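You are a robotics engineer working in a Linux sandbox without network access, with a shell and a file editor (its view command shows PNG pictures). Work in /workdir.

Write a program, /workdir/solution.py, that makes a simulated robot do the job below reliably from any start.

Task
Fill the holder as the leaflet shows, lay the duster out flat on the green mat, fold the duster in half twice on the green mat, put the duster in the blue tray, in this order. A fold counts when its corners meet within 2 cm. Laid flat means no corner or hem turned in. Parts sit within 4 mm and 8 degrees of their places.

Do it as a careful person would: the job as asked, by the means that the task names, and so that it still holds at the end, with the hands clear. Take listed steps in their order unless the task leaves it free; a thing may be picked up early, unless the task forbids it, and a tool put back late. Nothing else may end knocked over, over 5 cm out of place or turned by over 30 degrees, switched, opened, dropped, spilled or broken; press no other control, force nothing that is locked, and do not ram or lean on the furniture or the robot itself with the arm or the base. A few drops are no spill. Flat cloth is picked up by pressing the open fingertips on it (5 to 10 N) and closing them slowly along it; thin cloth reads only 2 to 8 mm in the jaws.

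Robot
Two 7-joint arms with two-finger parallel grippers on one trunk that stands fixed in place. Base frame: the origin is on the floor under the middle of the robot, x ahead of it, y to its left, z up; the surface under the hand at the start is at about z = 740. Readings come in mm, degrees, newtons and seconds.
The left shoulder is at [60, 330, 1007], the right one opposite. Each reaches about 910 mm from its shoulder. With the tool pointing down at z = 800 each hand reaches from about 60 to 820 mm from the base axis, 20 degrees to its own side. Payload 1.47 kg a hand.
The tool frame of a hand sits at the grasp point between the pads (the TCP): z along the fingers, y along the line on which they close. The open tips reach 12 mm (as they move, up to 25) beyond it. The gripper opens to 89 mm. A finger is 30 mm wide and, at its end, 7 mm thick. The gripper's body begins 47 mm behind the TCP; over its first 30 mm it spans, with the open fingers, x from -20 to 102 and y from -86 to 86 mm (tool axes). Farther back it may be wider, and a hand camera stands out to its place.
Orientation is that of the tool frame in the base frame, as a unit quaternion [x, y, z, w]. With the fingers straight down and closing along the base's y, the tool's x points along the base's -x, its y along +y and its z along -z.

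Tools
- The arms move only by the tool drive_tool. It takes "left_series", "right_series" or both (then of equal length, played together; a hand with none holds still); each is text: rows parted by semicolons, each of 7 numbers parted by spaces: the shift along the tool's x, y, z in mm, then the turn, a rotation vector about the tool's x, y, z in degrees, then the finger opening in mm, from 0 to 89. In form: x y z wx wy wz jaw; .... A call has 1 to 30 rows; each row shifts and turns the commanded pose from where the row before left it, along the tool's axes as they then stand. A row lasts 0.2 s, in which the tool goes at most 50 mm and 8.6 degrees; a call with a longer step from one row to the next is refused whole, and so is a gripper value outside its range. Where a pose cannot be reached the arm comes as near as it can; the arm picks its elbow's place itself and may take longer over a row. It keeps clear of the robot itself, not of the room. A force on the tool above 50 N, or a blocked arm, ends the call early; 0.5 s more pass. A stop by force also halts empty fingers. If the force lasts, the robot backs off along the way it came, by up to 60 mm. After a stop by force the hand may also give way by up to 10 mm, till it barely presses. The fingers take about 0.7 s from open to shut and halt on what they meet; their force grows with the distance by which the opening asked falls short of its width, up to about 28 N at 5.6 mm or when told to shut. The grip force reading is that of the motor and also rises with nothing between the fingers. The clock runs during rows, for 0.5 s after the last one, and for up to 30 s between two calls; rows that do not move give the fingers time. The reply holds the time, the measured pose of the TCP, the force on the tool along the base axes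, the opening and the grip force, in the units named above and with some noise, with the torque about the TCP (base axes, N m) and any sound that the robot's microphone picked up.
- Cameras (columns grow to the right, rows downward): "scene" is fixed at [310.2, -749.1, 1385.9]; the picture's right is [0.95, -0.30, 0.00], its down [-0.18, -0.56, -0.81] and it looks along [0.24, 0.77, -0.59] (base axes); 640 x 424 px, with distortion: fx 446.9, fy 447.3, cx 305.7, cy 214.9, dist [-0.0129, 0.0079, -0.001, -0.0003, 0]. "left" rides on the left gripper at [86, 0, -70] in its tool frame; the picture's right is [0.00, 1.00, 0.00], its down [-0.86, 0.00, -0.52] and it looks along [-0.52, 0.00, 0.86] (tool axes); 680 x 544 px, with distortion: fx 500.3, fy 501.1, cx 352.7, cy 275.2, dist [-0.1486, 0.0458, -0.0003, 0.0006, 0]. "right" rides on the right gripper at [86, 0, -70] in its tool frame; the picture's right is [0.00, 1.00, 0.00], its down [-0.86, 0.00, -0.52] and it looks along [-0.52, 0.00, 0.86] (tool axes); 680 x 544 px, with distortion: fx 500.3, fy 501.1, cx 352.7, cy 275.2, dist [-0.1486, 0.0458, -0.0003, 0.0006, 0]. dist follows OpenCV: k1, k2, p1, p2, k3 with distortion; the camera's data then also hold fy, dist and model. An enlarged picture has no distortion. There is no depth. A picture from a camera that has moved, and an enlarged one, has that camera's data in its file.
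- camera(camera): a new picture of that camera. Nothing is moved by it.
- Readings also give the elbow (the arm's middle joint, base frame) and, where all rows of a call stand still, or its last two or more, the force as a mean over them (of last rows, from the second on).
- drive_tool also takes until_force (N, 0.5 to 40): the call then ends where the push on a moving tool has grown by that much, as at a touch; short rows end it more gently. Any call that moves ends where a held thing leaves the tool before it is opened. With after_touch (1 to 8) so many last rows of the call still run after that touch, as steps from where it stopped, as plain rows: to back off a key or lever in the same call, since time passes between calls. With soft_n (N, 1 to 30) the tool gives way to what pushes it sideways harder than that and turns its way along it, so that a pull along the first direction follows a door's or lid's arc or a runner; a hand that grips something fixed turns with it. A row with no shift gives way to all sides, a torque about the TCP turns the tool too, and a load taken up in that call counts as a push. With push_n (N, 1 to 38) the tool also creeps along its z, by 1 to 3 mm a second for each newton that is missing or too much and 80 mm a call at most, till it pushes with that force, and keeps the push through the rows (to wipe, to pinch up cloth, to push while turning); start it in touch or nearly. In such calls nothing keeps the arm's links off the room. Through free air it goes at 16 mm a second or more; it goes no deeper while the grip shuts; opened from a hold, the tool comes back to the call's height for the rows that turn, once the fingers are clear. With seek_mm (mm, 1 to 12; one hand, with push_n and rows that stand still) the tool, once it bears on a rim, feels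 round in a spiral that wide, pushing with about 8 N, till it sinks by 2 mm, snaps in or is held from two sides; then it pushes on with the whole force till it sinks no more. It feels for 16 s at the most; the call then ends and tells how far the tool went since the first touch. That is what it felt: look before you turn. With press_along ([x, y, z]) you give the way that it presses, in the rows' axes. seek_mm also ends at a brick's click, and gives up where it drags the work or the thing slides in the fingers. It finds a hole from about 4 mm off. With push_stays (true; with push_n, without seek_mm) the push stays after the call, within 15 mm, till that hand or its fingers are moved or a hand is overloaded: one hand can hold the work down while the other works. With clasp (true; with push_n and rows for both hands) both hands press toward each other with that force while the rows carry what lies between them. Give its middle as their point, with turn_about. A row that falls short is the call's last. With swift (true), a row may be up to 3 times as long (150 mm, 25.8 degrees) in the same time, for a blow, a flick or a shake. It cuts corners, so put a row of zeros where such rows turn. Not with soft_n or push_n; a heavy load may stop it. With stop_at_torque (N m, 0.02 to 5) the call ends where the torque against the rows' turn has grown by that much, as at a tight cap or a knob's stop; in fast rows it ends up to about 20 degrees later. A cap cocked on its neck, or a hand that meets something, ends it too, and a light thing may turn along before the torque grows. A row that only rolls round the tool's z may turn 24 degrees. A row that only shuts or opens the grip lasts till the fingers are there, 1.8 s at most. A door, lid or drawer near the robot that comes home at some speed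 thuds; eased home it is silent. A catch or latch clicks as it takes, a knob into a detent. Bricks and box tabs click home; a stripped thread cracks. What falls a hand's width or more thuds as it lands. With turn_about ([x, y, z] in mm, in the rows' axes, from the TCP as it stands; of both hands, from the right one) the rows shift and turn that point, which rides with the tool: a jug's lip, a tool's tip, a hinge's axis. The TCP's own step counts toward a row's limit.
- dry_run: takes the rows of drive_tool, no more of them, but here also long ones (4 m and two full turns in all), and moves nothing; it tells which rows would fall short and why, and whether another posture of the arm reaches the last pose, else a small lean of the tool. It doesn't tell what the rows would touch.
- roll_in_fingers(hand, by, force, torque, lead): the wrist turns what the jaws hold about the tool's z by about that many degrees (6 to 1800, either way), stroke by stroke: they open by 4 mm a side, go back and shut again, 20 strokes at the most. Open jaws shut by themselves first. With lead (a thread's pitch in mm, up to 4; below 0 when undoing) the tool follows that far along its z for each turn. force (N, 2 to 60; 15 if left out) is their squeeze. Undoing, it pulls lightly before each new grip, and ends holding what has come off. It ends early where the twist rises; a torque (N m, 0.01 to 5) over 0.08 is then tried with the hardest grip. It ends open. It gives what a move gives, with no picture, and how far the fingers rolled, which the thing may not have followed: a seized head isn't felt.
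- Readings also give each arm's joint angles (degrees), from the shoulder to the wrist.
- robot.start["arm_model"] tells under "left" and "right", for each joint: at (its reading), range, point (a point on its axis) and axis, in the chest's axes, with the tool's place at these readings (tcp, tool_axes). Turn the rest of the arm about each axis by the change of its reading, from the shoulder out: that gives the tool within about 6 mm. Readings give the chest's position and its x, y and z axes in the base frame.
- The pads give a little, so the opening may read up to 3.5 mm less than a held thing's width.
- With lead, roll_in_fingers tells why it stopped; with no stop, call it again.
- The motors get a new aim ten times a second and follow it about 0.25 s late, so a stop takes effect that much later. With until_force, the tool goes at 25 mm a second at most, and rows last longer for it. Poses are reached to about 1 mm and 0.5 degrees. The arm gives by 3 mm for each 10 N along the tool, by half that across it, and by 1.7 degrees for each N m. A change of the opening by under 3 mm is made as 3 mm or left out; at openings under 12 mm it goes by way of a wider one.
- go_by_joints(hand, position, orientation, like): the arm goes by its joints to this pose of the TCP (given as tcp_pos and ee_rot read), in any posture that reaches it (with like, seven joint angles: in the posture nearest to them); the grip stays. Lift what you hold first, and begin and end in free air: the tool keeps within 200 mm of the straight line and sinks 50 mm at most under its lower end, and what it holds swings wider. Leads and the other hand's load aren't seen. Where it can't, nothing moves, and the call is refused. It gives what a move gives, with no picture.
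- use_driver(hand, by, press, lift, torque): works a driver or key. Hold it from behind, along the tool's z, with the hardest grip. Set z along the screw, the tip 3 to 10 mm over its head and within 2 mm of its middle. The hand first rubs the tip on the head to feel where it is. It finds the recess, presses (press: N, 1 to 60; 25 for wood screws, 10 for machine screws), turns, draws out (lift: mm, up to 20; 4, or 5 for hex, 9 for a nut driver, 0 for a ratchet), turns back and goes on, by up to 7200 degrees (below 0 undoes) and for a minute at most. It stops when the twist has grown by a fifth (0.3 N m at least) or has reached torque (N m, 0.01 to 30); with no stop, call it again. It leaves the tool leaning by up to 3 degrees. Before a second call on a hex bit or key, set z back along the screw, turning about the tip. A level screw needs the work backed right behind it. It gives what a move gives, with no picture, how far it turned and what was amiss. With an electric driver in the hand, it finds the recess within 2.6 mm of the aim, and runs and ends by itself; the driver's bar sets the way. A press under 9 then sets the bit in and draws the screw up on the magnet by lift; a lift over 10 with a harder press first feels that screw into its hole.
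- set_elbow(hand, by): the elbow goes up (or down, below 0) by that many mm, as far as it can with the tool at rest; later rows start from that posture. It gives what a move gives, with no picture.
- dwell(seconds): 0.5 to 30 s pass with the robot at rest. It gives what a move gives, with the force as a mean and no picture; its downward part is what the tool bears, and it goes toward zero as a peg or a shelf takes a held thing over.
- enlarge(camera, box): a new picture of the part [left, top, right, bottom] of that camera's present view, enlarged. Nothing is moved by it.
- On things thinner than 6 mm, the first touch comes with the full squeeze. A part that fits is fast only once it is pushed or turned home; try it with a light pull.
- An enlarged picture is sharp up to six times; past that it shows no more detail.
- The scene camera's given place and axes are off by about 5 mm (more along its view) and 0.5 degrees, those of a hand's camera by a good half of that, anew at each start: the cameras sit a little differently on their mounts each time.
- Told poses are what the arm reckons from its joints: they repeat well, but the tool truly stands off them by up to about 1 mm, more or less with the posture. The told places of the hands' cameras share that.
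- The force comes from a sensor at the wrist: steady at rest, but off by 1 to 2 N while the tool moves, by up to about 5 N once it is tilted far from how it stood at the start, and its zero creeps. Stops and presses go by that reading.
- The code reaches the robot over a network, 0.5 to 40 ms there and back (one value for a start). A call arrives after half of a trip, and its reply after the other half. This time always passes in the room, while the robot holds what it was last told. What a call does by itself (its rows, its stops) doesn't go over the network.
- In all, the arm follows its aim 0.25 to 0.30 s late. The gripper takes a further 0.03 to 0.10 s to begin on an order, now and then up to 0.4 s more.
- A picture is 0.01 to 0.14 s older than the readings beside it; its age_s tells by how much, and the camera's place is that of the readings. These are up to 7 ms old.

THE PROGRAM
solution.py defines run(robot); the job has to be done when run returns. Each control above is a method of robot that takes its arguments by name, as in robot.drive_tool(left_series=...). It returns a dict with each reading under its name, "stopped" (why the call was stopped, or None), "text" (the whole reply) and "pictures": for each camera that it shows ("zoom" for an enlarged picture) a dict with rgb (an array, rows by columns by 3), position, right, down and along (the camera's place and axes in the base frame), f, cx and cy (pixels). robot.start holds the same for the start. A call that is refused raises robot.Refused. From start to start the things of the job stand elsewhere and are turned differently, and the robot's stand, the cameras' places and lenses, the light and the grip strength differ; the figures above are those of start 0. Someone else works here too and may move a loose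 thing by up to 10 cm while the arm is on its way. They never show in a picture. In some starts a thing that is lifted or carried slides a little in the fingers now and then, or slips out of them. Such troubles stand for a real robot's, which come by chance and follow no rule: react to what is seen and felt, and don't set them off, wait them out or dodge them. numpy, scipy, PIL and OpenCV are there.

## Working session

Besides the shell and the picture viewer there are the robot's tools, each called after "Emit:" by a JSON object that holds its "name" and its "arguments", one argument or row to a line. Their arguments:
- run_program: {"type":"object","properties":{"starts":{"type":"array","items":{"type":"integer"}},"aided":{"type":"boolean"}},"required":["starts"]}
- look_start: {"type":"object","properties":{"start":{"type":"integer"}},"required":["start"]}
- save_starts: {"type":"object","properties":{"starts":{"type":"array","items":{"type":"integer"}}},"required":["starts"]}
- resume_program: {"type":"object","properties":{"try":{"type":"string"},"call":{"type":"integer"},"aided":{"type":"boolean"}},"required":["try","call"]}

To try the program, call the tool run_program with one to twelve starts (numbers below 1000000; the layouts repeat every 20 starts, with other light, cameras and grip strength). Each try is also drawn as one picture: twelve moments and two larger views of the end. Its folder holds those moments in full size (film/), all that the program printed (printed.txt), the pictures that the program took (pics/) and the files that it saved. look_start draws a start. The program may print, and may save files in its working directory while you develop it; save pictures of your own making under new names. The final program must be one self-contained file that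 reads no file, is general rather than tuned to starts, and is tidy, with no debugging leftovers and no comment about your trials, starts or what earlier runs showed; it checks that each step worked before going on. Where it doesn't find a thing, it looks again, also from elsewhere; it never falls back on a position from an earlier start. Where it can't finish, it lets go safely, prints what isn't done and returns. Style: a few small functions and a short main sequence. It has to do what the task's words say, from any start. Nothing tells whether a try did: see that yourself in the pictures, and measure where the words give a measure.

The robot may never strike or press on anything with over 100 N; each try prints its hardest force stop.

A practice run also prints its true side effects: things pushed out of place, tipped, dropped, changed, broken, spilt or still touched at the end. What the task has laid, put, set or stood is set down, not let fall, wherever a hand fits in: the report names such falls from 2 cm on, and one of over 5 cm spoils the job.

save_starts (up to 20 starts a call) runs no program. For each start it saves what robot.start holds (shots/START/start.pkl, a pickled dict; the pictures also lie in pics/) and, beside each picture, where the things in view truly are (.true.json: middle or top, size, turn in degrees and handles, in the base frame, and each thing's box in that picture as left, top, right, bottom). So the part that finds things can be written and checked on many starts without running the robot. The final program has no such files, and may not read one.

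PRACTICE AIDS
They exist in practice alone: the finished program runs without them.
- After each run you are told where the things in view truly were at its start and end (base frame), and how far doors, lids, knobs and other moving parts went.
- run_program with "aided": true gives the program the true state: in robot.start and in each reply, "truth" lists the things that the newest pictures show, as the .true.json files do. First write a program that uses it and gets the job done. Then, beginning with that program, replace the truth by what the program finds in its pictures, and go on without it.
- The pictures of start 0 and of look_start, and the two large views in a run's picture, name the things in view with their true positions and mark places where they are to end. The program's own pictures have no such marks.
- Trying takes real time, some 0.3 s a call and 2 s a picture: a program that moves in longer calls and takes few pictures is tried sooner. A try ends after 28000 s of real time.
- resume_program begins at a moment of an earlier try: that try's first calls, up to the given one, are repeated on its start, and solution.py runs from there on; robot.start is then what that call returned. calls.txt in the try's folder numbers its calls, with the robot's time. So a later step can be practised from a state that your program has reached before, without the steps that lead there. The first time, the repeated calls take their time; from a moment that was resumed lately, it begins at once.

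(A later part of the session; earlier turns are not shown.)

```bash
cd /workdir && cat src/5_cloth.py
```

```text
# ---------------------------------------------------------------- seeing the duster

DUSTER = 275
CLOTH_Z = 746.0
Corner = namedtuple("Corner", "tip inward angle sides")
Cloth = namedtuple("Cloth", "outline centre area corners frame whole")


def outline_corners(outline):
    """The pointed and the widest places of a closed outline that runs anticlockwise in steps of 1 mm."""
    before, after = np.roll(outline, 22, axis=0) - outline, np.roll(outline, -22, axis=0) - outline
    angles = (bearing(before) - bearing(after)) % 360
    places = list(np.flatnonzero((angles < 128) & (angles == ndimage.minimum_filter1d(angles, 41, mode="wrap"))))
    breadth = outline @ np.cross(longest_chord(outline), UP)
    places += [k for k in (np.argmin(breadth), np.argmax(breadth))
               if length(outline[places] - outline[k]).min(initial=99) > 40]
    corners = []
    for k in places:
        runs = [outline[(k + way * np.arange(4, 400)) % len(outline)] - outline[k] for way in (1, -1)]
        sides = [run[max((n for n in range(20, len(run), 6)
                          if np.abs(np.cross(run[:n], unit(run[n]))[:, 2]).max() < 3 + n / 30), default=15)] for run in runs]
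        inward = bearing(runs[0][30]) + (bearing(runs[1][30]) - bearing(runs[0][30])) % 360 / 2
        corners.append(Corner(outline[k], inward, angles[k], np.array(sides)))
    return corners


def longest_chord(outline):
    chords = (outline[::5] - outline[::5, None]).reshape(-1, 3)
    return chords[np.argmax(length(chords))]


def frame_of(outline):
    """Where the four edges of a roughly rectangular outline meet: far left, near left, near right, far right."""
    box = cv2.boxPoints(cv2.minAreaRect(outline[:, :2].astype(np.float32)))
    frame = np.c_[box, outline[:4, 2]]
    frame = frame[np.argsort(bearing(frame - frame.mean(axis=0)))]
    frame = np.roll(frame, -np.argmin(unit(edges_of(frame))[:, 0]), axis=0)
    for _ in range(3):
        normals = np.cross(unit(edges_of(frame)), UP)[:, :2]
        for k, corner in enumerate(frame):
            distances = length(outline - corner)
            nearby = outline[distances < distances.min() + 55, :2]
            both = normals[[k - 1, k]]
            corner[:2] = np.linalg.lstsq(both, (nearby @ both.T).max(axis=0), rcond=None)[0]
    return frame


def edges_of(frame):
    return np.roll(frame, -1, axis=0) - frame


def see_cloth(picture, table):
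    """The duster's outline on the table as one picture shows it, or None."""
    points = grid(picture.on_level(picture.eye + picture.axes[2], CLOTH_Z), 450, 1)
    pixels = picture.pixels(points)
    shown = picture.clear.copy()
    holder = [corners_of(table.holder._replace(size=np.add(HOLDER_SIZE, 6))) - depth * UP for depth in (0, 28)]
    solids = [np.vstack(holder)] + [np.vstack([table.hole(part) + ring(UP, 12) * (part.radius + 6) + level * UP
                                               for level in (0, part.height - 12)]) for part in PARTS]
    for solid in solids:
        cv2.fillConvexPoly(shown, cv2.convexHull(picture.pixels(solid).astype(np.int32)), 0)
    mask = ndimage.binary_opening(sample(picture.colours["yellow"] * shown, pixels) > 0.5)
    contours, _ = cv2.findContours(mask.T.astype(np.uint8), cv2.RETR_EXTERNAL, cv2.CHAIN_APPROX_NONE)
    contour = max(contours, key=cv2.contourArea, default=None)
    if contour is None or cv2.contourArea(contour) < 2500:
        return None
    cells = tuple(contour[::1 if cv2.contourArea(contour, True) > 0 else -1, 0].T)
    hidden = ndimage.binary_dilation(sample(picture.clear, pixels) < 0.5, iterations=3, border_value=1)[cells]
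    rim = ndimage.gaussian_filter1d(points[cells], 1.2, axis=0, mode="wrap")
    along = np.r_[0, np.cumsum(length(np.diff(rim, axis=0)))]
    outline = np.stack([np.interp(np.arange(along[-1]), along, column) for column in rim.T], axis=1)
    corners = [corner for corner in outline_corners(outline)
               if length(rim[hidden] - corner.tip).min(initial=99) > 12 and corner.tip[0] > table.near_edge() + 6]
    moments = cv2.moments(contour)
    centre = points[0, 0] + [moments["m10"] / moments["m00"], moments["m01"] / moments["m00"], 0]
    return Cloth(outline, centre, moments["m00"], corners, frame_of(outline), hidden.sum() < 10)


def look_at_cloth(arms, table):
    """Look down on the whole duster, from as many places as it takes."""
    arms.untwist()
    if table.duster is None:
        table.duster = np.median([*table.heap, table.mat.centre], axis=0)
    elsewhere = iter(table.mat.centre + [x, y, 0] for x, y in product((0, -150, 200), (0, 280, -280)))
    for height in (470,) + (560,) * 8:
        aim = table.duster
        hand = "left" if aim[1] > 0 else "right"
        eye = at_height(aim, TABLE_Z + height) - [0.12 * height, 0, 0]
        arms.travel_alone(hand, view_pose(hand, eye), jaw=OPEN, settle=1)
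        cloth = see_cloth(arms.look(hand), table)
        table.duster = cloth.centre if cloth else next(elsewhere)
        if cloth and (cloth.whole or height > 500 and length(aim - cloth.centre) < 15):
            return cloth
    raise Unfinished("the duster was not found")


def exact_frame(arms, table, cloth):
    """The duster's frame, seen from over its left and its right end with the camera turned about, so that errors cancel."""
    hand, frames = "left" if cloth.centre[1] > 0 else "right", {}
    for side in (SIDE[hand], -SIDE[hand]):
        eye = at_height(cloth.centre, TABLE_Z + 450) + [0, 70 * side, 0]
        arms.travel_alone(hand, view_pose(hand, eye, -90 * side), jaw=OPEN, settle=1)
        frames[side] = (see_cloth(arms.look(hand), table) or cloth).frame
    frame = (frames[1] + frames[-1]) / 2
    frame[:, 1] = [*frames[1][:2, 1], *frames[-1][2:, 1]]
    return frame


def dents(cloth):
    """How much is missing from the outline at each corner of its frame."""
    return length(cloth.outline - cloth.frame[:, None]).min(axis=1)


def openness(cloth):
    """The share of the duster that shows from above."""
    return cloth.area / DUSTER ** 2


def hem_spots(cloth):
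    """The four corners of the frame and the middles of its four edges."""
    return np.vstack([cloth.frame, cloth.frame + edges_of(cloth.frame) / 2])


def flaws(cloth):
    """How much of a spread duster seems to be turned in at each of its hem spots."""
    middles, edges = hem_spots(cloth)[4:], edges_of(cloth.frame)
    hems = cloth.outline[np.argmin(length(cloth.outline - middles[:, None]), axis=1)]
    short = DUSTER - length(edges)
    narrow = DUSTER - length(hems - np.roll(hems, 2, axis=0))
    hollow = ((middles - hems) * np.cross(unit(edges), UP)).sum(axis=1)
    return np.r_[np.max([dents(cloth), short - 8, np.roll(short, 1) - 8], axis=0), np.maximum(narrow - 8, hollow - 4)]


def misfit(cloth, size):
    """By how much the outline is farther from a full rectangle of a size than corners that meet would leave it."""
    over = np.sort(length(edges_of(cloth.frame))) - np.repeat(size, 2)
    return max(over.max() - 12, -over.min() - 14, dents(cloth).max() - 12, 100 * (0.86 - cloth.area / np.prod(size)))


def lies_alike(before, after):
    """Whether the duster has kept its shape."""
    sides = [np.sort(length(edges_of(cloth.frame))) for cloth in (before, after)]
    return np.abs(sides[1] - sides[0]).max() < 12 and dents(after).max() < dents(before).max() + 5


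# ---------------------------------------------------------------- handling the duster

BITE, AJAR, NUDGE = 36, 16, 30
PRESS = 6.5
LEANS = [(lean, 0) for lean in (0, -12, 12, -24, 24, -36, 36)]
TILTS = sorted(product((0, -15, 15, -35, 35), repeat=2), key=lambda tilt: np.hypot(*tilt))

# A pinch starts at a pose with the fingers a bite apart, and drifts by a shift while they close.
Pinch = namedtuple("Pinch", "cost pose bite drift press", defaults=(0 * UP, PRESS))


def cheapest(plans):
    return min(plans, key=lambda plan: plan[0])


def fingertips(pose):
    return pose[:3] + tool_axes(pose)[:, 2] * tip_reach(0)


def tip_pose(place, *angles):
    """The pose with the shut fingertips over a place and their lowest corner at its height."""
    return pose_with([0, 0, tip_reach(0)], place + UP * (np.abs(tool_axes(angles)[2, :2]) @ [15, 7]), *angles)


def easy_pose(hand, place, yaw, obstacles, tilts=TILTS, jaw=BITE):
    """The cost and the pose of the most upright way to bring the fingertips to a place and shut them there."""
    best = (np.inf, None)
    for tilt in tilts:
        pose = tip_pose(place, yaw, *tilt)
        cost = 0.7 * np.hypot(*tilt) + strain(hand, pose)
        if cost < best[0]:
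            best = cheapest([best, (cost + max(crowding(pose, width, obstacles) for width in {0, jaw}), pose)])
    return best


def walled(obstacles, place, partner):
    """The obstacles and a wall that keeps a hand at a place clear of the other hand at its own."""
    toward = unit(partner - place)
    wall = grid(np.zeros(3), 160, 16).reshape(-1, 3) @ [np.cross(toward, UP), UP, toward]
    return np.vstack([obstacles, wall + (place + partner) / 2 - 10 * toward + 170 * UP])


def turn_cost(hand, poses):
    """A cost for a hand that would have to turn the long way round between poses."""
    yaws = [easy_yaw(hand, pose) + wrap(pose[3] - easy_yaw(hand, pose)) for pose in poses]
    return 200 * (np.abs(np.diff(yaws)) > 180).sum()


def holding(arms, hands):
    """Those of the hands that have cloth between their fingers."""
    return [hand for hand in hands if arms.jaws[hand] == 0 and arms.opening(hand) > 0.9]


def span(arms):
    return fingertips(arms.pose("left")) - fingertips(arms.pose("right"))


def parted(poses, by):
    """The poses of the hands, a distance farther apart."""
    middle = np.mean([fingertips(pose) for pose in poses.values()], axis=0)
    return {hand: shifted(pose, unit(at_height(fingertips(pose) - middle, 0)) * by / 2) for hand, pose in poses.items()}


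def poses_of(arms, hands, rise=0):
    return {hand: shifted(arms.pose(hand), rise * UP) for hand in hands}


def way_out(hand, pose):
    """The poses over a pose and beside that, through which a hand comes and goes while the other one is near."""
    high = shifted(pose, max(0, 900 - pose[2]) * UP)
    return [high, shifted(high, [min(0, 560 - high[0]), 110 * SIDE[hand], 0])]


def approach(arms, pinches, above):
    """Bring the hands over their pinches; tell whether they got there."""
    overs = {hand: shifted(pinch.pose, above * UP) for hand, pinch in pinches.items()}
    arms.jaws.update({hand: pinch.bite for hand, pinch in pinches.items()})
    if len(overs) == 1:
        return arms.travel_alone(*overs.popitem(), height=900)
    ways = {hand: way_out(hand, pose) for hand, pose in overs.items()}
    if (hands_meet({hand: np.linspace(way[1], way[0], 6) for hand, way in ways.items()}, arms.jaws)
            or not arms.travel({hand: way[1] for hand, way in ways.items()}, 900)):
        return False
    arrived = arms.move({hand: [way[0], overs[hand]] for hand, way in ways.items()})
    if not arrived:
        arms.move(ways)
    return arrived


def slide_fingers(arms, drifts, jaw=0, **options):
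    """Bring the fingers slowly to an opening with their tips at one height, while each hand drifts by its shift."""
    count = int(max(abs(arms.opening(hand) - jaw) for hand in drifts) / 4.4) or 1
    rows = {}
    for hand, drift in drifts.items():
        widths = np.linspace(arms.opening(hand), jaw, count + 1)
        x, y, z = drift @ tool_axes(arms.pose(hand)) / count
        rows[hand] = [[x, y, z + tip_reach(a) - tip_reach(b), 0, 0, 0, b] for a, b in zip(widths, widths[1:])]
        rows[hand].append([0] * 6 + [jaw])
        arms.jaws[hand] = jaw
    arms.drive(rows, **options)


def rub_fingers(arms, pinches, jaw=0):
    """Slide the fingers while they press on the cloth."""
    press = min(pinch.press for pinch in pinches.values())
    arms.drive({hand: [[0] * 6 + [arms.jaws[hand]]] * 4 for hand in pinches}, push_n=press)
    slide_fingers(arms, {hand: pinch.drift for hand, pinch in pinches.items()}, jaw, push_n=press)


def touch_down(arms, pinches):
    arms.move({hand: [shifted(pinch.pose, 14 * UP), shifted(pinch.pose, -22 * UP)]
               for hand, pinch in pinches.items()}, speed=25, until_force=3)


def pinch_once(arms, pinches, wider=0):
    arms.jaws.update({hand: pinch.bite + wider for hand, pinch in pinches.items()})
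    touch_down(arms, pinches)
    rub_fingers(arms, pinches)
    arms.shift(pinches, 18 * UP, speed=60)


def grip_ridge(arms, pinches):
    """Pinch up a halved duster near its fold, then shut the other hand on the ridge that rises at its hems.

    That hand stays just clear of the cloth, or it would take the upper layer alone. Tell whether it holds both.
    """
    near, far = sorted(pinches, key=lambda hand: pinches[hand].pose[0])
    arms.jaws[far] = TUNE['wide']
    touch_down(arms, pinches)
    arms.drive({hand: [[0] * 6 + [arms.jaws[hand]]] * 4 for hand in pinches}, push_n=4)
    arms.shift([near], TUNE['hover'] * UP)
    rub_fingers(arms, {far: pinches[far]})
    STAGE(arms, near, 'ridge')
    arms.grip([near], 0)
    STAGE(arms, near, 'shut')
    arms.shift(pinches, 18 * UP, speed=60)
    return min(map(arms.opening, pinches)) > 3


def pinch_up(arms, pinches):
    """Pinch the cloth, with a wider bite for a hand that misses; tell whether every hand holds some."""
    for wider in (0, 12):
        empty = {hand: pinch for hand, pinch in pinches.items() if not holding(arms, [hand])}
        if empty:
            pinch_once(arms, empty, wider)
    return len(holding(arms, pinches)) == len(pinches)


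def withdraw(arms, hands):
    arms.move({hand: way_out(hand, arms.pose(hand)) for hand in hands}, speed=180)


def release(arms, hands, onward=0 * UP):
    """Open the fingers, brush what they held over by a shift, and withdraw."""
    arms.grip(hands, 26, steps=2)
    arms.shift(hands, onward + 6 * UP, speed=80)
    withdraw(arms, hands)


def take_cloth(arms, pinches, doubled=False):
    """Pinch the cloth with every hand, or else leave it as it lay; tell whether it is held."""
    held = (grip_ridge if doubled else pinch_up)(arms, pinches)
    if not held:
        release(arms, pinches)
    return held


# ---------------------------------------------------------------- laying the duster flat

def plan_place(table, width=DUSTER):
    """The cost and the middle of a free place for the duster, as much on the mat as can be."""
    size = (DUSTER, width)
    cover = box_points([(-side / 2, side / 2) for side in (*size, 0)], 15)
    shifts = grid(np.zeros(3), 90, 5).reshape(-1, 3)
    places = table.mat.centre + shifts
    holder, tray = (outside(flat, places[:, None] + cover).min(axis=1) for flat in (table.holder, table.tray))
    off_mat = np.maximum(np.abs(shifts[:, :2]) - np.subtract(MAT_SIZE, size) / 2 + 8, 0)
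    cost = (0.2 * length(shifts) + off_mat.sum(axis=1) + 4 * np.maximum(off_mat[:, 0] - 12, 0)
            + 0.5 * np.maximum(65 - holder, 0) + 6 * np.maximum(14 - holder, 0)
            + 0.5 * np.maximum(40 + (DUSTER - width) / 3 - tray, 0) + 4 * np.maximum(16 - tray, 0))
< truncated lines 326-443 >
...tting, end = easy_pose(hand, landing, pinch.pose[3] + turn, obstacles)
            options.append((pinch.cost + min(putting, 60) + strain(hand, end) + turn_cost(hand, [pinch.pose, end]), pinch))
        least, pinches[hand] = cheapest(options)
        cost += least + 2 * max(0, 170 - arm_gap(hand, points[hand], points[other(hand)])) + 200 * (pinches[hand].cost > 110)
    return cost, pinches, turn, way


def carried(poses, middle, turn, tip=0):
    """The poses of both hands, turned and tipped forward as one, with the middle of their fingertips at a place."""
    start = np.mean([fingertips(pose) for pose in poses.values()], axis=0)
    rotation = Rotation.from_euler("zy", [turn, tip], degrees=True).as_matrix()
    return {hand: pose_of(middle + rotation @ (pose[:3] - start), rotation @ tool_axes(pose)) for hand, pose in poses.items()}


def swing_abreast(arms, middle, turn, tip=0):
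    """Lift both hands and carry them to a place, turning them as one."""
    lifted = poses_of(arms, SIDE, 130)
    start = np.mean([fingertips(pose) for pose in lifted.values()], axis=0)
    way = [carried(lifted, start + share * (middle - start), share * turn, share * tip) for share in np.linspace(0, 1, 7)]
    arms.move({hand: [poses[hand] for poses in way] for hand in SIDE}, speed=140, settle=1)


def plan_landing(table, yaws, way, width):
    """The paths on which the hands, a width apart, trail the hanging duster onto its place."""
    excess = max(0, width - DUSTER + 20)
    place, plans = laying_place(table) + [0, excess / 2, 0], []
    for back, aside in product((0, 12, 25, 50, 90), (0, -15, 15, -40, 40)):
        middle = place + [way * (DUSTER / 2 - 0.4 * excess - back), aside, 4]
        cost, ends = abreast(table, yaws, middle, width, 26)
        plans.append((cost + 3 * back + 1.5 * abs(aside), ends, aside))
    _, ends, aside = cheapest(plans)
    starts = abreast(table, yaws, place + [-way * (DUSTER / 2 + 35), aside, DUSTER + 5], width, 0)[1]
    return {hand: [starts[hand], shifted(starts[hand], [way * 25, 0, -45]),
                   shifted(ends[hand], [-way * 60, 0, 22]), shifted(ends[hand], [-way * 20, 0, 0])] for hand in SIDE}


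def spread(arms, table, cloth, pair, deep):
    """Lift the duster by two places, straighten it between them and trail it onto the mat; tell whether that was tried."""
    cost, pinches, turn, way = cheapest(plan_spread(table, cloth, order, deep) for order in (pair, pair[::-1]))
    if cost > 260 or not approach(arms, pinches, 45):
        return False
    if not take_cloth(arms, {hand: pinch._replace(press=2.5) if deep else pinch for hand, pinch in pinches.items()}):
        return True
    table.duster, table.trailed = laying_place(table), way * heading(0)
    swing_abreast(arms, np.array([min(table.duster[0], 460), table.duster[1], CLOTH_Z + DUSTER + 15]), turn)
    if len(holding(arms, SIDE)) == 2:
        arms.move(parted(poses_of(arms, SIDE), 1.35 * DUSTER - length(span(arms))), speed=10, until_force=2)
        arms.move(parted(poses_of(arms, SIDE), -5))
    if len(holding(arms, SIDE)) == 2:
        arms.move(plan_landing(table, {hand: arms.pose(hand)[3] for hand in SIDE}, way, length(span(arms))), speed=120)
    if not salvage(arms, table):
        release(arms, SIDE, 20 * table.trailed)
    return True


def realness(table, cloth, corner):
    """How likely a pointed place is one of the duster's own corners; those that trailed last hung lowest, and are."""
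    behind = (cloth.outline @ table.trailed).min() - corner.tip @ table.trailed
    shape = np.interp(corner.angle, (70, 85, 100, 115), (0.85, 0.7, 0.6, 0.25))
    return max(shape, length(table.trailed) * ramp(behind, -110, -40) * ramp(corner.angle, 180, 110))


def promise(table, cloth, a, b):
    """How likely two pointed places are neighbouring corners of the duster."""
    apart = length(a.tip - b.tip)
    hem = max((a.sides @ unit(b.tip - a.tip)).max(), (b.sides @ unit(a.tip - b.tip)).max())
    beyond = (cloth.outline - a.tip) @ np.cross(unit(b.tip - a.tip), UP)
    diagonal = ramp(apart / length(longest_chord(cloth.outline)), 0.88, 0.96)
    return (realness(table, cloth, a) * realness(table, cloth, b) * (1 - 0.85 * diagonal)
            * np.interp(apart / DUSTER, (0.4, 0.5, 0.9, 1.06, 1.15), (0, 0.45, 1, 1, 0))
            * (1 - 0.15 * unit(a.tip + b.tip - 2 * cloth.centre)[0] * (openness(cloth) > 0.75))
            * (0.6 + 0.4 * min(hem / apart, 1)) * (1 - 0.7 * ramp(min(beyond.max(), -beyond.min()), 15, 50)))


def open_out(arms, table, cloth, chance, doubled):
    """One go at opening the duster, by two likely corners or else by one.

    If it has lain doubled for some goes, it is pinched lightly and farther in, to take its upper layer alone.
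    """
    pairs = [(promise(table, cloth, *pair) * chance.uniform(0.8, 1), pair) for pair in combinations(cloth.corners, 2)]
    pairs = [pair for score, pair in sorted(pairs, key=lambda choice: -choice[0]) if score > 0.1]
    corners = sorted(cloth.corners, key=lambda corner: -realness(table, cloth, corner) * chance.uniform(0.7, 1)
                     * length(corner.tip - cloth.centre))
    if not (doubled < 4 and any(spread(arms, table, cloth, pair, doubled > 1) for pair in pairs)
            or any(drag_out(arms, table, corner) for corner in corners)):
        raise Unfinished("the duster lies where no hand can take it")


def plan_wipe(table, cloth, hand, spot, reach):
    """The cost, the hand, its first and last pose and the other hand's pose for a wipe out to a spot on the hem."""
    obstacles, outward, helper = table.obstacles(), unit(spot - cloth.centre), other(hand)
    start, options = spot - reach * outward, []
    pin = cloth.centre + [-55 * outward[0], SIDE[helper] * (110 - 70 * abs(outward[1])), 0]
    for beyond, turn in product((2, -10), range(45, 360, 90)):
        cost, last = easy_pose(hand, spot + beyond * outward, bearing(outward) + turn, obstacles, jaw=AJAR)
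        first = shifted(last, -(reach + beyond) * outward)
        cost += 200 * (min(clearance(pose, AJAR, obstacles) for pose in np.linspace(first, last, 3)) < 4)
        options.append((cost + 3 * (2 - beyond) + turn_cost(hand, [first, last])
                        + crowding(first, AJAR, pin + np.outer(range(0, 300, 20), UP)), first, last))
    cost, first, last = cheapest(options)
    crowd = np.vstack([obstacles] + [gripper_points(shifted(first, gap * unit(pin - start)), AJAR) for gap in (0, 25)])
    pinning, hold = cheapest(easy_pose(helper, pin, yaw * SIDE[helper], crowd, jaw=AJAR) for yaw in (90, 180, 270))
    gap = min(arm_gap(hand, start, pin), arm_gap(helper, pin, start))
    return cost + pinning + 2 * max(0, 170 - gap), hand, first, last, hold


def wipe(arms, table, cloth, spot, flaw):
    """Hold the duster down with one hand, and skim outward over it with the other to turn a flap back out.

    A finger on which the hem has caught backs out of it.
    """
    reach = min(2 * flaw + 45, length(spot - cloth.centre) - 50)
    cost, hand, first, last, hold = cheapest(plan_wipe(table, cloth, hand, spot, reach) for hand in SIDE)
    if cost < 200 and approach(arms, {hand: Pinch(0, first, AJAR), other(hand): Pinch(0, hold, AJAR)}, 12):
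        arms.move({hand: first, other(hand): shifted(hold, -8 * UP)}, speed=25, until_force=3)
        arms.press_down(other(hand), 10, 3, push_stays=True)
        before = arms.force(hand)
        arms.move({hand: [first, last]}, speed=60)
        if length((arms.force(hand) - before)[:2]) > 1.5:
            arms.shift([hand], 25 * unit((first - last)[:3]) + 6 * UP, speed=60)
        else:
            arms.press_down(hand, 6, 3)
        arms.shift(SIDE, 100 * UP)
        withdraw(arms, SIDE)


def lies_clear(table, cloth):
    """Whether the duster lies on the mat, as far as there is room, and not on the tray."""
    room = outside(table.mat, corners_of(Flat(laying_place(table), 0, (DUSTER, DUSTER)))).max()
    off_mat = np.quantile(outside(table.mat, cloth.outline), 0.9)
    return off_mat < max(room, 0) + 12 and outside(table.tray, cloth.outline).min() > -4


def smooth(arms, table, allowed):
    """Wipe out what is turned in round an open duster; give how it then lies."""
    wiped = np.zeros(8, bool)
    while True:
        cloth = look_at_cloth(arms, table)
        flaw = flaws(cloth) * ~wiped
        if openness(cloth) < 0.84 or flaw.max() <= allowed or not lies_clear(table, cloth):
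            return cloth
        wipe(arms, table, cloth, hem_spots(cloth)[np.argmax(flaw)], flaw.max())
        wiped[np.argmax(flaw)] = True


def lay_flat(arms, table, chance):
    """Spread the duster on the mat till it lies with no corner or hem turned in; give how it lies."""
    doubled = 0
    for count in range(20):
        if count % 3 == 0:
            fill_holder(arms, table)
            make_room(arms, table)
        allowed = 8 + 3 * ramp(count, 5, 12)
        cloth = smooth(arms, table, allowed)
        if flaws(cloth).max() <= allowed and openness(cloth) > 0.9 and lies_clear(table, cloth):
            return cloth
        doubled = (doubled % 4 + 1) * (0.42 < openness(cloth) < 0.56)
        open_out(arms, table, cloth, chance, doubled)
    raise Unfinished("the duster would not lie flat")


# ---------------------------------------------------------------- folding the duster and putting it away

# A fold is gripped at two hem spots, an inset from the hem; bias leaves its upper half longer, for the bend.
Fold = namedtuple("Fold", "spots inset bite bias thickness")
FOLDS = (Fold([4, 6], [-16, 16], 38, 0, 3), Fold([5, 7], [-18, 55], 40, 0, 9))
TUNE = dict(hover=4, wide=54)


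def plan_fold(table, ends, how, goal):
    """The cost, the grasps at both ends of a line, the turn that brings them abreast, and their tip before the table."""
    obstacles, plans = table.obstacles(), [(np.inf, {}, 0, 0)]
    brink = np.array([table.near_edge() - 45, goal[1], 830])
    for order, flips in product((ends, ends[::-1]), product((0, 180), repeat=2)):
        line = bearing(order[0] - order[1])
        turn = wrap(90 - line)
        for lean in range(0, 40, 3) if abs(turn) < 125 else ():
            grasps = {hand: tip_pose(place + how.bias * heading(line - 90), line + flip, side * (lean if flip else -lean), 0)
                      for (hand, side), place, flip in zip(SIDE.items(), order, flips)}
            if clearance(grasps["left"], how.bite, gripper_points(grasps["right"], how.bite)) < 13:
                continue
            for tip in (0, 15, 30):
                stages = [grasps, carried(grasps, brink, turn, tip), carried(grasps, goal, turn)]
                cost = sum(max(strain(hand, stage[hand]) + crowding(stage[hand], how.bite, obstacles) for stage in stages)
                           + turn_cost(hand, [stage[hand] for stage in stages]) for hand in SIDE)
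                plans.append((cost + lean + tip / 2, grasps, turn, tip))
    return cheapest(plans)


def tip_over(arms, hands, onward):
    """Open the leading finger, so that the pinched ridge lies down onward, and withdraw."""
    rows = {}
    for hand in hands:
        step = onward * (32 - arms.opening(hand)) / 8 @ tool_axes(arms.pose(hand))
        rows[hand] = [[*step, 0, 0, 0, width] for width in np.linspace(arms.opening(hand), 32, 5)[1:]]
    arms.drive(rows)
    arms.shift(hands, onward * 6 + 8 * UP, speed=50, jaw=32)
    withdraw(arms, hands)


def fold(arms, table, cloth, how):
    """Lift the duster by both ends of its middle line, and lay it down halved, with the fold at the far side.

    It hangs in front of the table first and is dragged in over the edge, so that no corner gets tucked under.
    """
    cloth = cloth._replace(frame=exact_frame(arms, table, cloth))
    ends, hanging = hem_spots(cloth)[how.spots], (DUSTER - how.bite) / 2
    line = ends[0] - ends[1]
    place = np.array([table.mat.centre[0] - 78, laying_place(table, length(line))[1], CLOTH_Z])
    goal = place + [hanging - DUSTER / 4, 0, how.thickness]
    cost, grasps, turn, tip = plan_fold(table, ends + np.outer(how.inset, unit(line)), how, goal)
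    pinches = {hand: Pinch(cost, pose, how.bite) for hand, pose in grasps.items()}
    if cost < 230 and approach(arms, pinches, 30) and take_cloth(arms, pinches, how is FOLDS[1]):
        table.duster, brink = place, goal[0] - table.near_edge()
        swing_abreast(arms, goal + [-brink - 45, 0, hanging + 35], turn, tip)
        way = [carried(grasps, goal + [-back, 0, up], turn, tip * back / (brink + 45))
               for back, up in ((brink + 45, hanging - 40), (brink, hanging - 40), (40, 25), (0, 0))]
        if len(holding(arms, SIDE)) == 2:
            arms.move({hand: [poses[hand] for poses in way] for hand in SIDE}, speed=90)
        if not salvage(arms, table):
            tip_over(arms, SIDE, heading(0))


def plan_tow(table, cloth, hand, flip):
    """The cost, the hand, its grasp on the duster's far edge, the path into the tray and the way that it ends."""
    obstacles, edge = table.obstacles(), hem_spots(cloth)[7]
    outward = np.cross(unit(edges_of(cloth.frame)[3]), UP)
    onward = max(heading(table.tray.yaw + np.arange(0, 360, 90)), key=lambda way: way @ (table.tray.centre - table.mat.centre))
    goal = at_height(table.tray.centre, CLOTH_Z + 9) + onward * (DUSTER / 4 - 13)
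    grasp = tip_pose(edge - 8 * outward, bearing(outward) + flip, 0, 0)
    turn, place, path = wrap(bearing(onward) - bearing(outward)), edge - 19 * outward + 28 * UP, []
    for share in (0.33, 0.66, 0.9):
        place = place + 20 * heading(bearing(outward) + (share - 0.16) * turn)
        path.append(tip_pose(place, grasp[3] + share * turn, 0, 0))
    path += [tip_pose(goal + up * UP - back * onward, grasp[3] + turn, 0, 0) for back, up in ((165, 35), (95, 35), (25, 15), (0, 0))]
    cost = max(strain(hand, pose) + crowding(pose, BITE, obstacles[obstacles[:, 2] > HOLDER_Z - 4]) for pose in path)
    cost += strain(hand, grasp) + crowding(grasp, BITE, obstacles) + turn_cost(hand, [grasp, *path])
    return cost, hand, Pinch(cost, grasp, BITE, -11 * outward), path, onward


def put_away(arms, table, cloth, level):
    """Take the folded duster by its fold, with the fingertips at a level over the mat, and tow it into the tray."""
    if not look_at_tray(arms, table):
        raise Unfinished("the blue tray was not found")
    cost, hand, nip, path, onward = cheapest(plan_tow(table, cloth, *how) for how in product(SIDE, (-90, 90)))
    if cost < 150 and approach(arms, {hand: nip}, 25):
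        arms.move({hand: shifted(nip.pose, (MAT_Z + level - CLOTH_Z) * UP)}, speed=25, until_force=2)
        slide_fingers(arms, {hand: nip.drift})
        arms.shift([hand], 18 * UP, speed=60)
        if holding(arms, [hand]):
            arms.move({hand: path}, speed=70)
            table.duster = fingertips(arms.pose(hand)) - 45 * onward
        tip_over(arms, [hand], onward)
        look_at_tray(arms, table)
```

```bash
cd /workdir && cat src/6_main.py src/dev.py src/p.py src/x.py s2.sh z2.sh
```

```text
# ---------------------------------------------------------------- the job

STEPS = ["fill the holder", "lay the duster flat", "fold it once", "fold it twice", "put it in the tray"]


def in_tray(table, cloth):
    return outside(table.tray, cloth.outline).max() < 2


def fold_checked(arms, table, cloth, how, slack):
    """Fold the duster, again if it was not picked up; give how it lies, or None if its corners do not meet."""
    size = np.array([DUSTER / 2, DUSTER * round(2 * openness(cloth)) / 2])
    for _ in range(3):
        before = cloth
        fold(arms, table, cloth, how)
        cloth = look_at_cloth(arms, table)
        if not lies_alike(before, cloth):
            break
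    return cloth if misfit(cloth, size) < slack and lies_clear(table, cloth) else None


def put_away_checked(arms, table, cloth, slack):
    """Bring the duster into the tray, again if it fell short; tell whether it lies there still folded."""
    for level in (7, 5, 2, 0):
        put_away(arms, table, cloth, level)
        cloth = look_at_cloth(arms, table)
        if misfit(cloth, (DUSTER / 2, DUSTER / 2)) > slack:
            break
        if in_tray(table, cloth):
            return True
    return False


def attempt(arms, table, chance, slack, done):
    """Go through the steps in their order, noting each that has worked, till one has not."""
    fill_holder(arms, table)
    done[:] = STEPS[:1]
    cloth = lay_flat(arms, table, chance)
    done[:] = STEPS[:2]
    for how in FOLDS:
        cloth = fold_checked(arms, table, cloth, how, slack)
        if cloth is None:
            return
        done.append(STEPS[len(done)])
    if put_away_checked(arms, table, cloth, slack):
        done[:] = STEPS if holder_is_full(arms, table) else []


def stand_clear(arms):
    """Set down whatever is still held, and take the hands out of the way."""
    for hand in holding(arms, SIDE):
        arms.shift([hand], (TABLE_Z - arms.pose(hand)[2]) * UP, speed=25, until_force=3)
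        arms.grip([hand], arms.opening(hand) + 20)
    arms.travel({hand: arms.rest_pose(hand) for hand in SIDE})


def run(robot):
    arms, table, chance, done = Arms(robot), Table(), np.random.default_rng(0), []
    reason = "the duster's corners would not stay together"
    try:
        for slack in (0, 0, 2, 4, 8, 20):
            if done != STEPS:
                attempt(arms, table, chance, slack, done)
    except (Unfinished, robot.Refused) as trouble:
        reason = trouble
    with suppress(robot.Refused):
        stand_clear(arms)
    print("All done." if done == STEPS else f"Not done ({reason}): {', '.join(STEPS[len(done):])}.")

# ================================================================ DEV HOOKS
import pickle, time, builtins, functools
np.set_printoptions(suppress=True, linewidth=250, precision=1)
class Dev:
    t0 = time.time(); truth = {}; n = 0; clock = 0; calls = 0; arms = None; limit = 1e9
def fmt(v):
    if isinstance(v, Picture): return 'pic%d' % v.n
    if isinstance(v, Part): return v.name
    if isinstance(v, (float, np.floating)): return '%.2f' % v
    if isinstance(v, np.ndarray): return str(np.round(v, 2 if np.abs(v).max(initial=0) <= 1 else 1).tolist()).replace(' ', '') if v.size < 20 else 'arr%s' % (v.shape,)
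    if isinstance(v, (tuple, list)): return '(' + ' '.join(fmt(x) for x in v[:8]) + ')'
    if isinstance(v, dict): return '{' + ' '.join(fmt(k) + ':' + fmt(x) for k, x in v.items()) + '}'
    return str(v) if isinstance(v, (str, int, bool, np.bool_, np.integer, type(None))) else '.'
def log(*a):
    with open('log.txt', 'a') as f: builtins.print('%4.0f %5.1f #%d' % (time.time() - Dev.t0, Dev.clock, Dev.calls), *[fmt(x) for x in a], file=f)
class Spy:
    def __init__(s, r):
        s.r = r; s.start = r.start; s.Refused = r.Refused
        for t in r.start.get('truth', []): Dev.truth[t['name']] = t
    def __getattr__(s, name):
        def call(**kw):
            r = getattr(s.r, name)(**kw); Dev.calls += 1
            Dev.clock = r.get('clock', Dev.clock)
            for t in r.get('truth', []): Dev.truth[t['name']] = t
            if name == 'camera': Dev.shot = r['pictures'][kw['camera']]; Dev.hand = kw['camera']
            if name == 'drive_tool':
                extra = {k: str(v)[:110] for k, v in r.items() if k not in ('stopped', 'text', 'clock', 'truth', 'pictures') and not k.startswith(('stop', 'left_', 'right_', 'chest', 'left joints', 'right joints'))}
                for h in SIDE:
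                    if h + '_series' in kw:
                        y, p, ro = Rotation.from_matrix(Rotation.from_quat(r[h + '_ee_rot']).as_matrix() * [-1, 1, -1]).as_euler('ZYX', degrees=True)
                        log('  mv', h[0], np.array([*r[h + '_tcp_pos'], y, -p, ro]), 'F', np.array(r[h + '_force']), 'w', r[h + '_opening'], 'q', np.round(r[h + '_joint angles']).astype(int), *[k for k in kw if 'series' not in k])
                st = r['stopped'] or ''
                if 'as much as was asked' in st: log('  mv touch')
                elif st: log('  STOP', st[:200])
                if extra: log('  NOTE', *[k[:5] + v[v.find(': '):][:70] for k, v in extra.items()])
            return r
        return call
_look = Arms.look
def look(self, hand):
    p = _look(self, hand); Dev.n += 1; p.n = Dev.n
    shot = dict(Dev.shot); shot['rgb'] = cv2.imencode('.jpg', shot['rgb'][:, :, ::-1], [cv2.IMWRITE_JPEG_QUALITY, 97, cv2.IMWRITE_JPEG_SAMPLING_FACTOR, cv2.IMWRITE_JPEG_SAMPLING_FACTOR_444])[1]
    with open('pics.pkl', 'ab') as f: pickle.dump(dict(n=p.n, hand=hand, shot=shot, white=self.white[hand], pose=self.pose(hand), jaw=self.opening(hand), truth=dict(Dev.truth), clock=Dev.clock), f)
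    return p
Arms.look = look
def trace(*names):
    for name in names:
        owner, _, attr = name.rpartition('.')
        f = getattr(globals()[owner], attr) if owner else globals().get(name)
        if f is None: continue
        def g(*a, _f=f, _n=attr, **k):
            r = _f(*a, **k); log(_n, *[x for x in a if not isinstance(x, (Arms, Table))], '->', r); return r
        if owner: setattr(globals()[owner], attr, g)
        else: globals()[name] = g
def snap(arms, centre, half=200):
    if not hasattr(Dev, 'sc'): Dev.sc = arms.robot.start.get('pictures', {}).get('scene') or arms.robot.camera(camera='scene')['pictures']['scene']
    c = Dev.sc
    q = np.array([c['right'], c['down'], c['along']]) @ (np.array(centre) - c['position'])
    u, v, k = c['cx'] + c['f'] * q[0] / q[2], c['cy'] + c['f'] * q[1] / q[2], half * c['f'] / q[2]
    try: arms.robot.enlarge(camera='scene', box=[int(max(0, u - 1.5 * k)), int(max(0, v - k)), int(min(640, u + 1.5 * k)), int(min(424, v + k))])
    except arms.robot.Refused: pass
def true_cloth(tag=''):
    d = Dev.truth.get('duster')
    if not d: return
    c = np.array(d['own_corners'])
    log('TRUE', tag, c.astype(int), 'open', d['lies_open'], 'top', d['top_z'], 'sides', length(c - np.roll(c, -1, 0)).round().astype(int))
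    return c
trace('fit_flat', 'take', 'see_held', 'see_hole', 'insert', 'seat', 'turn_up', 'holder_is_full', 'Table.see_tray', 'misfit', 'lies_clear', 'in_tray', 'Table.see_holder', 'Table.see_part', 'pinch_up', 'approach', )
def act(name):
    f = globals()[name]
    def g(arms, *a, **k):
        n = Dev.calls; log('>>', name)
        if name == 'fold' and a[2] is FOLDS[0]: closeup(arms, a[0], a[1], a[1].frame)
        r = f(arms, *a, **k); Dev.last = name
        log('ACT' if Dev.calls > n else 'ACT no' if name == 'wipe' else 'skip', name + (str(np.argmin(length(hem_spots(a[1]) - a[2]))) if name == 'wipe' else '*' if name == 'spread' and a[3] else ('_first' if a[2] is FOLDS[0] else '_second') if name == 'fold' else ''), r); return r
    globals()[name] = g
for name in ('spread', 'wipe', 'drag_out', 'fold', 'put_away'): act(name)
_lac = look_at_cloth
def look_at_cloth(arms, table, *a, **k):
    cloth = _lac(arms, table, *a, **k); own = true_cloth()
    log('SEEN p%d' % Dev.n, 'area', openness(cloth), 'flaws', flaws(cloth).round().astype(int), 'dents', dents(cloth).round().astype(int), 'edges', length(edges_of(cloth.frame)).round().astype(int), 'frame', cloth.frame[:, :2].round().astype(int))
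    if getattr(Dev, 'last', '') in ('fold', 'put_away'): closeup(arms, table, cloth, cloth.frame); Dev.last = ''
    if time.time() - Dev.t0 > Dev.limit: raise Unfinished('dev time')
    return cloth
def held_log(name):
    f = globals()[name]
    def g(arms, hands, *a, **k):
        log('HELD', [arms.opening(h) for h in hands], int(length(span(arms))) if len(hands) == 2 else '', '-' if a and a[0][0] < -0.5 else '')
        return f(arms, hands, *a, **k)
    globals()[name] = g
_po0 = pinch_once
def pinch_once(arms, pinches, *a):
    _po0(arms, pinches, *a)
    if len(pinches) == 1 and length(span(arms)) < 125: log('SAY', 'pinch', *[arms.opening(h) for h in pinches])
_ef = exact_frame
def exact_frame(arms, table, cloth):
    fr = _ef(arms, table, cloth); log('EXACT', fr[:, :2], np.array(Dev.truth['duster']['own_corners']).astype(int) if 'duster' in Dev.truth else ''); return fr
_gr = grip_ridge
def grip_ridge(arms, pinches):
    r = _gr(arms, pinches); c = np.array([fingertips(arms.pose(h)) for h in SIDE]); snap(arms, c.mean(axis=0), 110)
    log('GRIP', c, np.array(Dev.truth['duster']['own_corners']).astype(int) if 'duster' in Dev.truth else ''); log('SAY', 'pinch', [arms.opening(h) for h in SIDE]); return r
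def STAGE(arms, near, tag):
    c = np.mean([fingertips(arms.pose(h)) for h in SIDE], axis=0)
    snap(arms, c, 90); arms.robot.enlarge(camera=near, box=[190, 250, 510, 480])
    if 'duster' in Dev.truth:
        c = np.array(Dev.truth['duster']['own_corners'])
        log('STAGE', tag, c.astype(int), length(c - np.roll(c, -1, 0)).astype(int), [arms.opening(h) for h in SIDE])
held_log('release'); held_log('tip_over')
_hm = hands_meet
def hands_meet(poses, jaws):
    r = _hm(poses, jaws)
    if r: log('NOTE guard', poses['left'][-1], poses['right'][-1])
    return r
def closeup(arms, table, cloth, points):
    hand = Dev.hand
    p = Picture(Dev.shot, arms.white[hand], arms.pose(hand), 89); px = p.pixels(np.array(points))
    lo, hi = np.maximum(px.min(0) - 25, 0).astype(int), np.minimum(px.max(0) + 25, [679, 543]).astype(int)
    try: arms.robot.enlarge(camera=hand, box=[*lo.tolist(), *hi.tolist()])
    except arms.robot.Refused: pass
def see(arms, table):
    return look_at_cloth(arms, table)
def resumed(robot):
    arms = Arms(Spy(robot)); t = Table(); arms.robot.camera(camera='scene'); T = Dev.truth
    t.mat = Flat(at_height(T['green mat']['top'], 742), 0, MAT_SIZE)
    t.holder = Flat(at_height(T['wooden holder']['centre'], 768), T['wooden holder']['yaw'], HOLDER_SIZE)
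    t.tray = Flat(at_height(T['blue tray'].get('centre') or T['blue tray']['top'], 760), T['blue tray']['yaw'], TRAY_SIZE)
    t.seated = set(PARTS); t.duster = np.array(T['duster']['centre']); log('HOLDER DONE')
    return arms, t
def peek(arms, hand):
    arms.robot.enlarge(camera=hand, box=[130, 150, 570, 543]); snap(arms, fingertips(arms.pose(hand)) - 30 * UP, 80)
RNG = np.random.default_rng()
def probe(arms, table, cloth):
    own = np.array(Dev.truth['duster']['own_corners']); f = cloth.frame
    k = int(np.argmin(length(f - own.mean(axis=0))))
    c, u, v = f[k], unit(f[(k + 1) % 4] - f[k]), unit(f[k - 1] - f[k])
    hand = 'left' if c[1] > 0 else 'right'
    own = (own - c) @ np.array([u, v, UP]).T
    out = []
    for n, (a, b) in enumerate(((u, v), (v, u))):
        yaw = min((bearing(b) + flip for flip in (0, 180)), key=lambda y: abs(wrap(y - easy_yaw(hand, c))))
        zs = []
        for m in (34, 20, 15, 10, 5):
            pose = tip_pose(c + (m - 7) * a + 30 * b + 3 * UP * in_tray(table, cloth), yaw, 0, 0)
            if not out and not zs and not approach(arms, {hand: Pinch(0, pose, 0)}, 25): return
            arms.move({hand: [shifted(arms.pose(hand), (pose[2] + 18 - arms.pose(hand)[2]) * UP), shifted(pose, 18 * UP), shifted(pose, 3 * UP)]}, speed=100)
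            arms.press_down(hand, 4, 6)
            zs.append(arms.pose(hand)[2] - pose[2] + 4)
        out.append(np.array(zs))
    log('SAY', 'Z', *out, own[np.argsort(own[:, 2]), :2].round().astype(int))
    withdraw(arms, [hand])
def gap():
    own = np.array(Dev.truth['duster']['own_corners']); return length(own - own[:, None]).max()
def run(robot):
    Dev.limit = LIMIT
    try:
        if RESUME: arms, table = resumed(robot)
        else:
            arms, table = Arms(Spy(robot)), Table(); fill_holder(arms, table); log('HOLDER DONE')
        chance = np.random.default_rng(0)
        while True:
            if RESUME: cloth = see(arms, table)
            else: cloth = fold_checked(arms, table, lay_flat(arms, table, chance), FOLDS[0], 4)
            if cloth is None: continue
            if not RESUME: TUNE.update(hover=int(RNG.choice([3, 6])), wide=int(RNG.choice([66, 82])), inset=int(RNG.choice([40, 50])))
            log('SAY', 'pinch', list(TUNE.values()))
            fold(arms, table, cloth, FOLDS[1]); cloth = see(arms, table)
            if gap() < 32:
                put_away(arms, table, cloth, 6); cloth = see(arms, table)
                if gap() < 40: probe(arms, table, cloth); log('ACT', 'put_probe', None); see(arms, table)
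            if RESUME: break
    except Exception:
        import traceback; log(traceback.format_exc()[-500:])
    log('DONE')
RESUME, LIMIT = True, 2300
_run = run
def run(robot):
    Dev.limit = 2000
    try: _run(Spy(robot))
    except Exception:
        import traceback; log(traceback.format_exc()[-700:])
    log('DONE')
def print(*a): log('SAY', *a); builtins.print(*a)
_lf = lay_flat
def lay_flat(*a):
    log('HOLDER DONE'); return _lf(*a)
#!/bin/bash
cd /workdir; python3 sm.py $1 -q | sed -E 's/ own\[.*//; s/ #[0-9]+ p/ p/; s/!SAY Not done \(dev time.*/T/' | tr '\n' ' ' | sed -E 's/== /\n/g; s/pokes ([0-9]+) seats ([0-9]+) ups ([0-9]+) stops ([0-9]+) notes [0-9]+; end/H\1,\2,\3,\4/g; s/ f\[[^]]*\]//g; s/>fold_first/\n  F1/g; s/>fold_second/\n  F2/g; s/>put_away/\n  PUT/g; s/(\]\]) [0-9]+ p[0-9]+ d\[[^]]*\] e\[[^]]*\] GAP ?[0-9]* ?\[\[[^>s]*\]\]/\1/g; s/>//g'
#!/bin/bash
cd /workdir; rm -f v/a.jpg; fs=""
for d in $(ls -d runs/* | tail -${4:-2}); do python3 sm.py $(basename $d) | grep -vE "SAY -?1 (left|right)"; fs="$fs $(ls $d/pics/*zoom.png | tail -${1:-5})"; done
python3 mont.py v/a.jpg ${2:-5} ${3:-300} $fs; date
```

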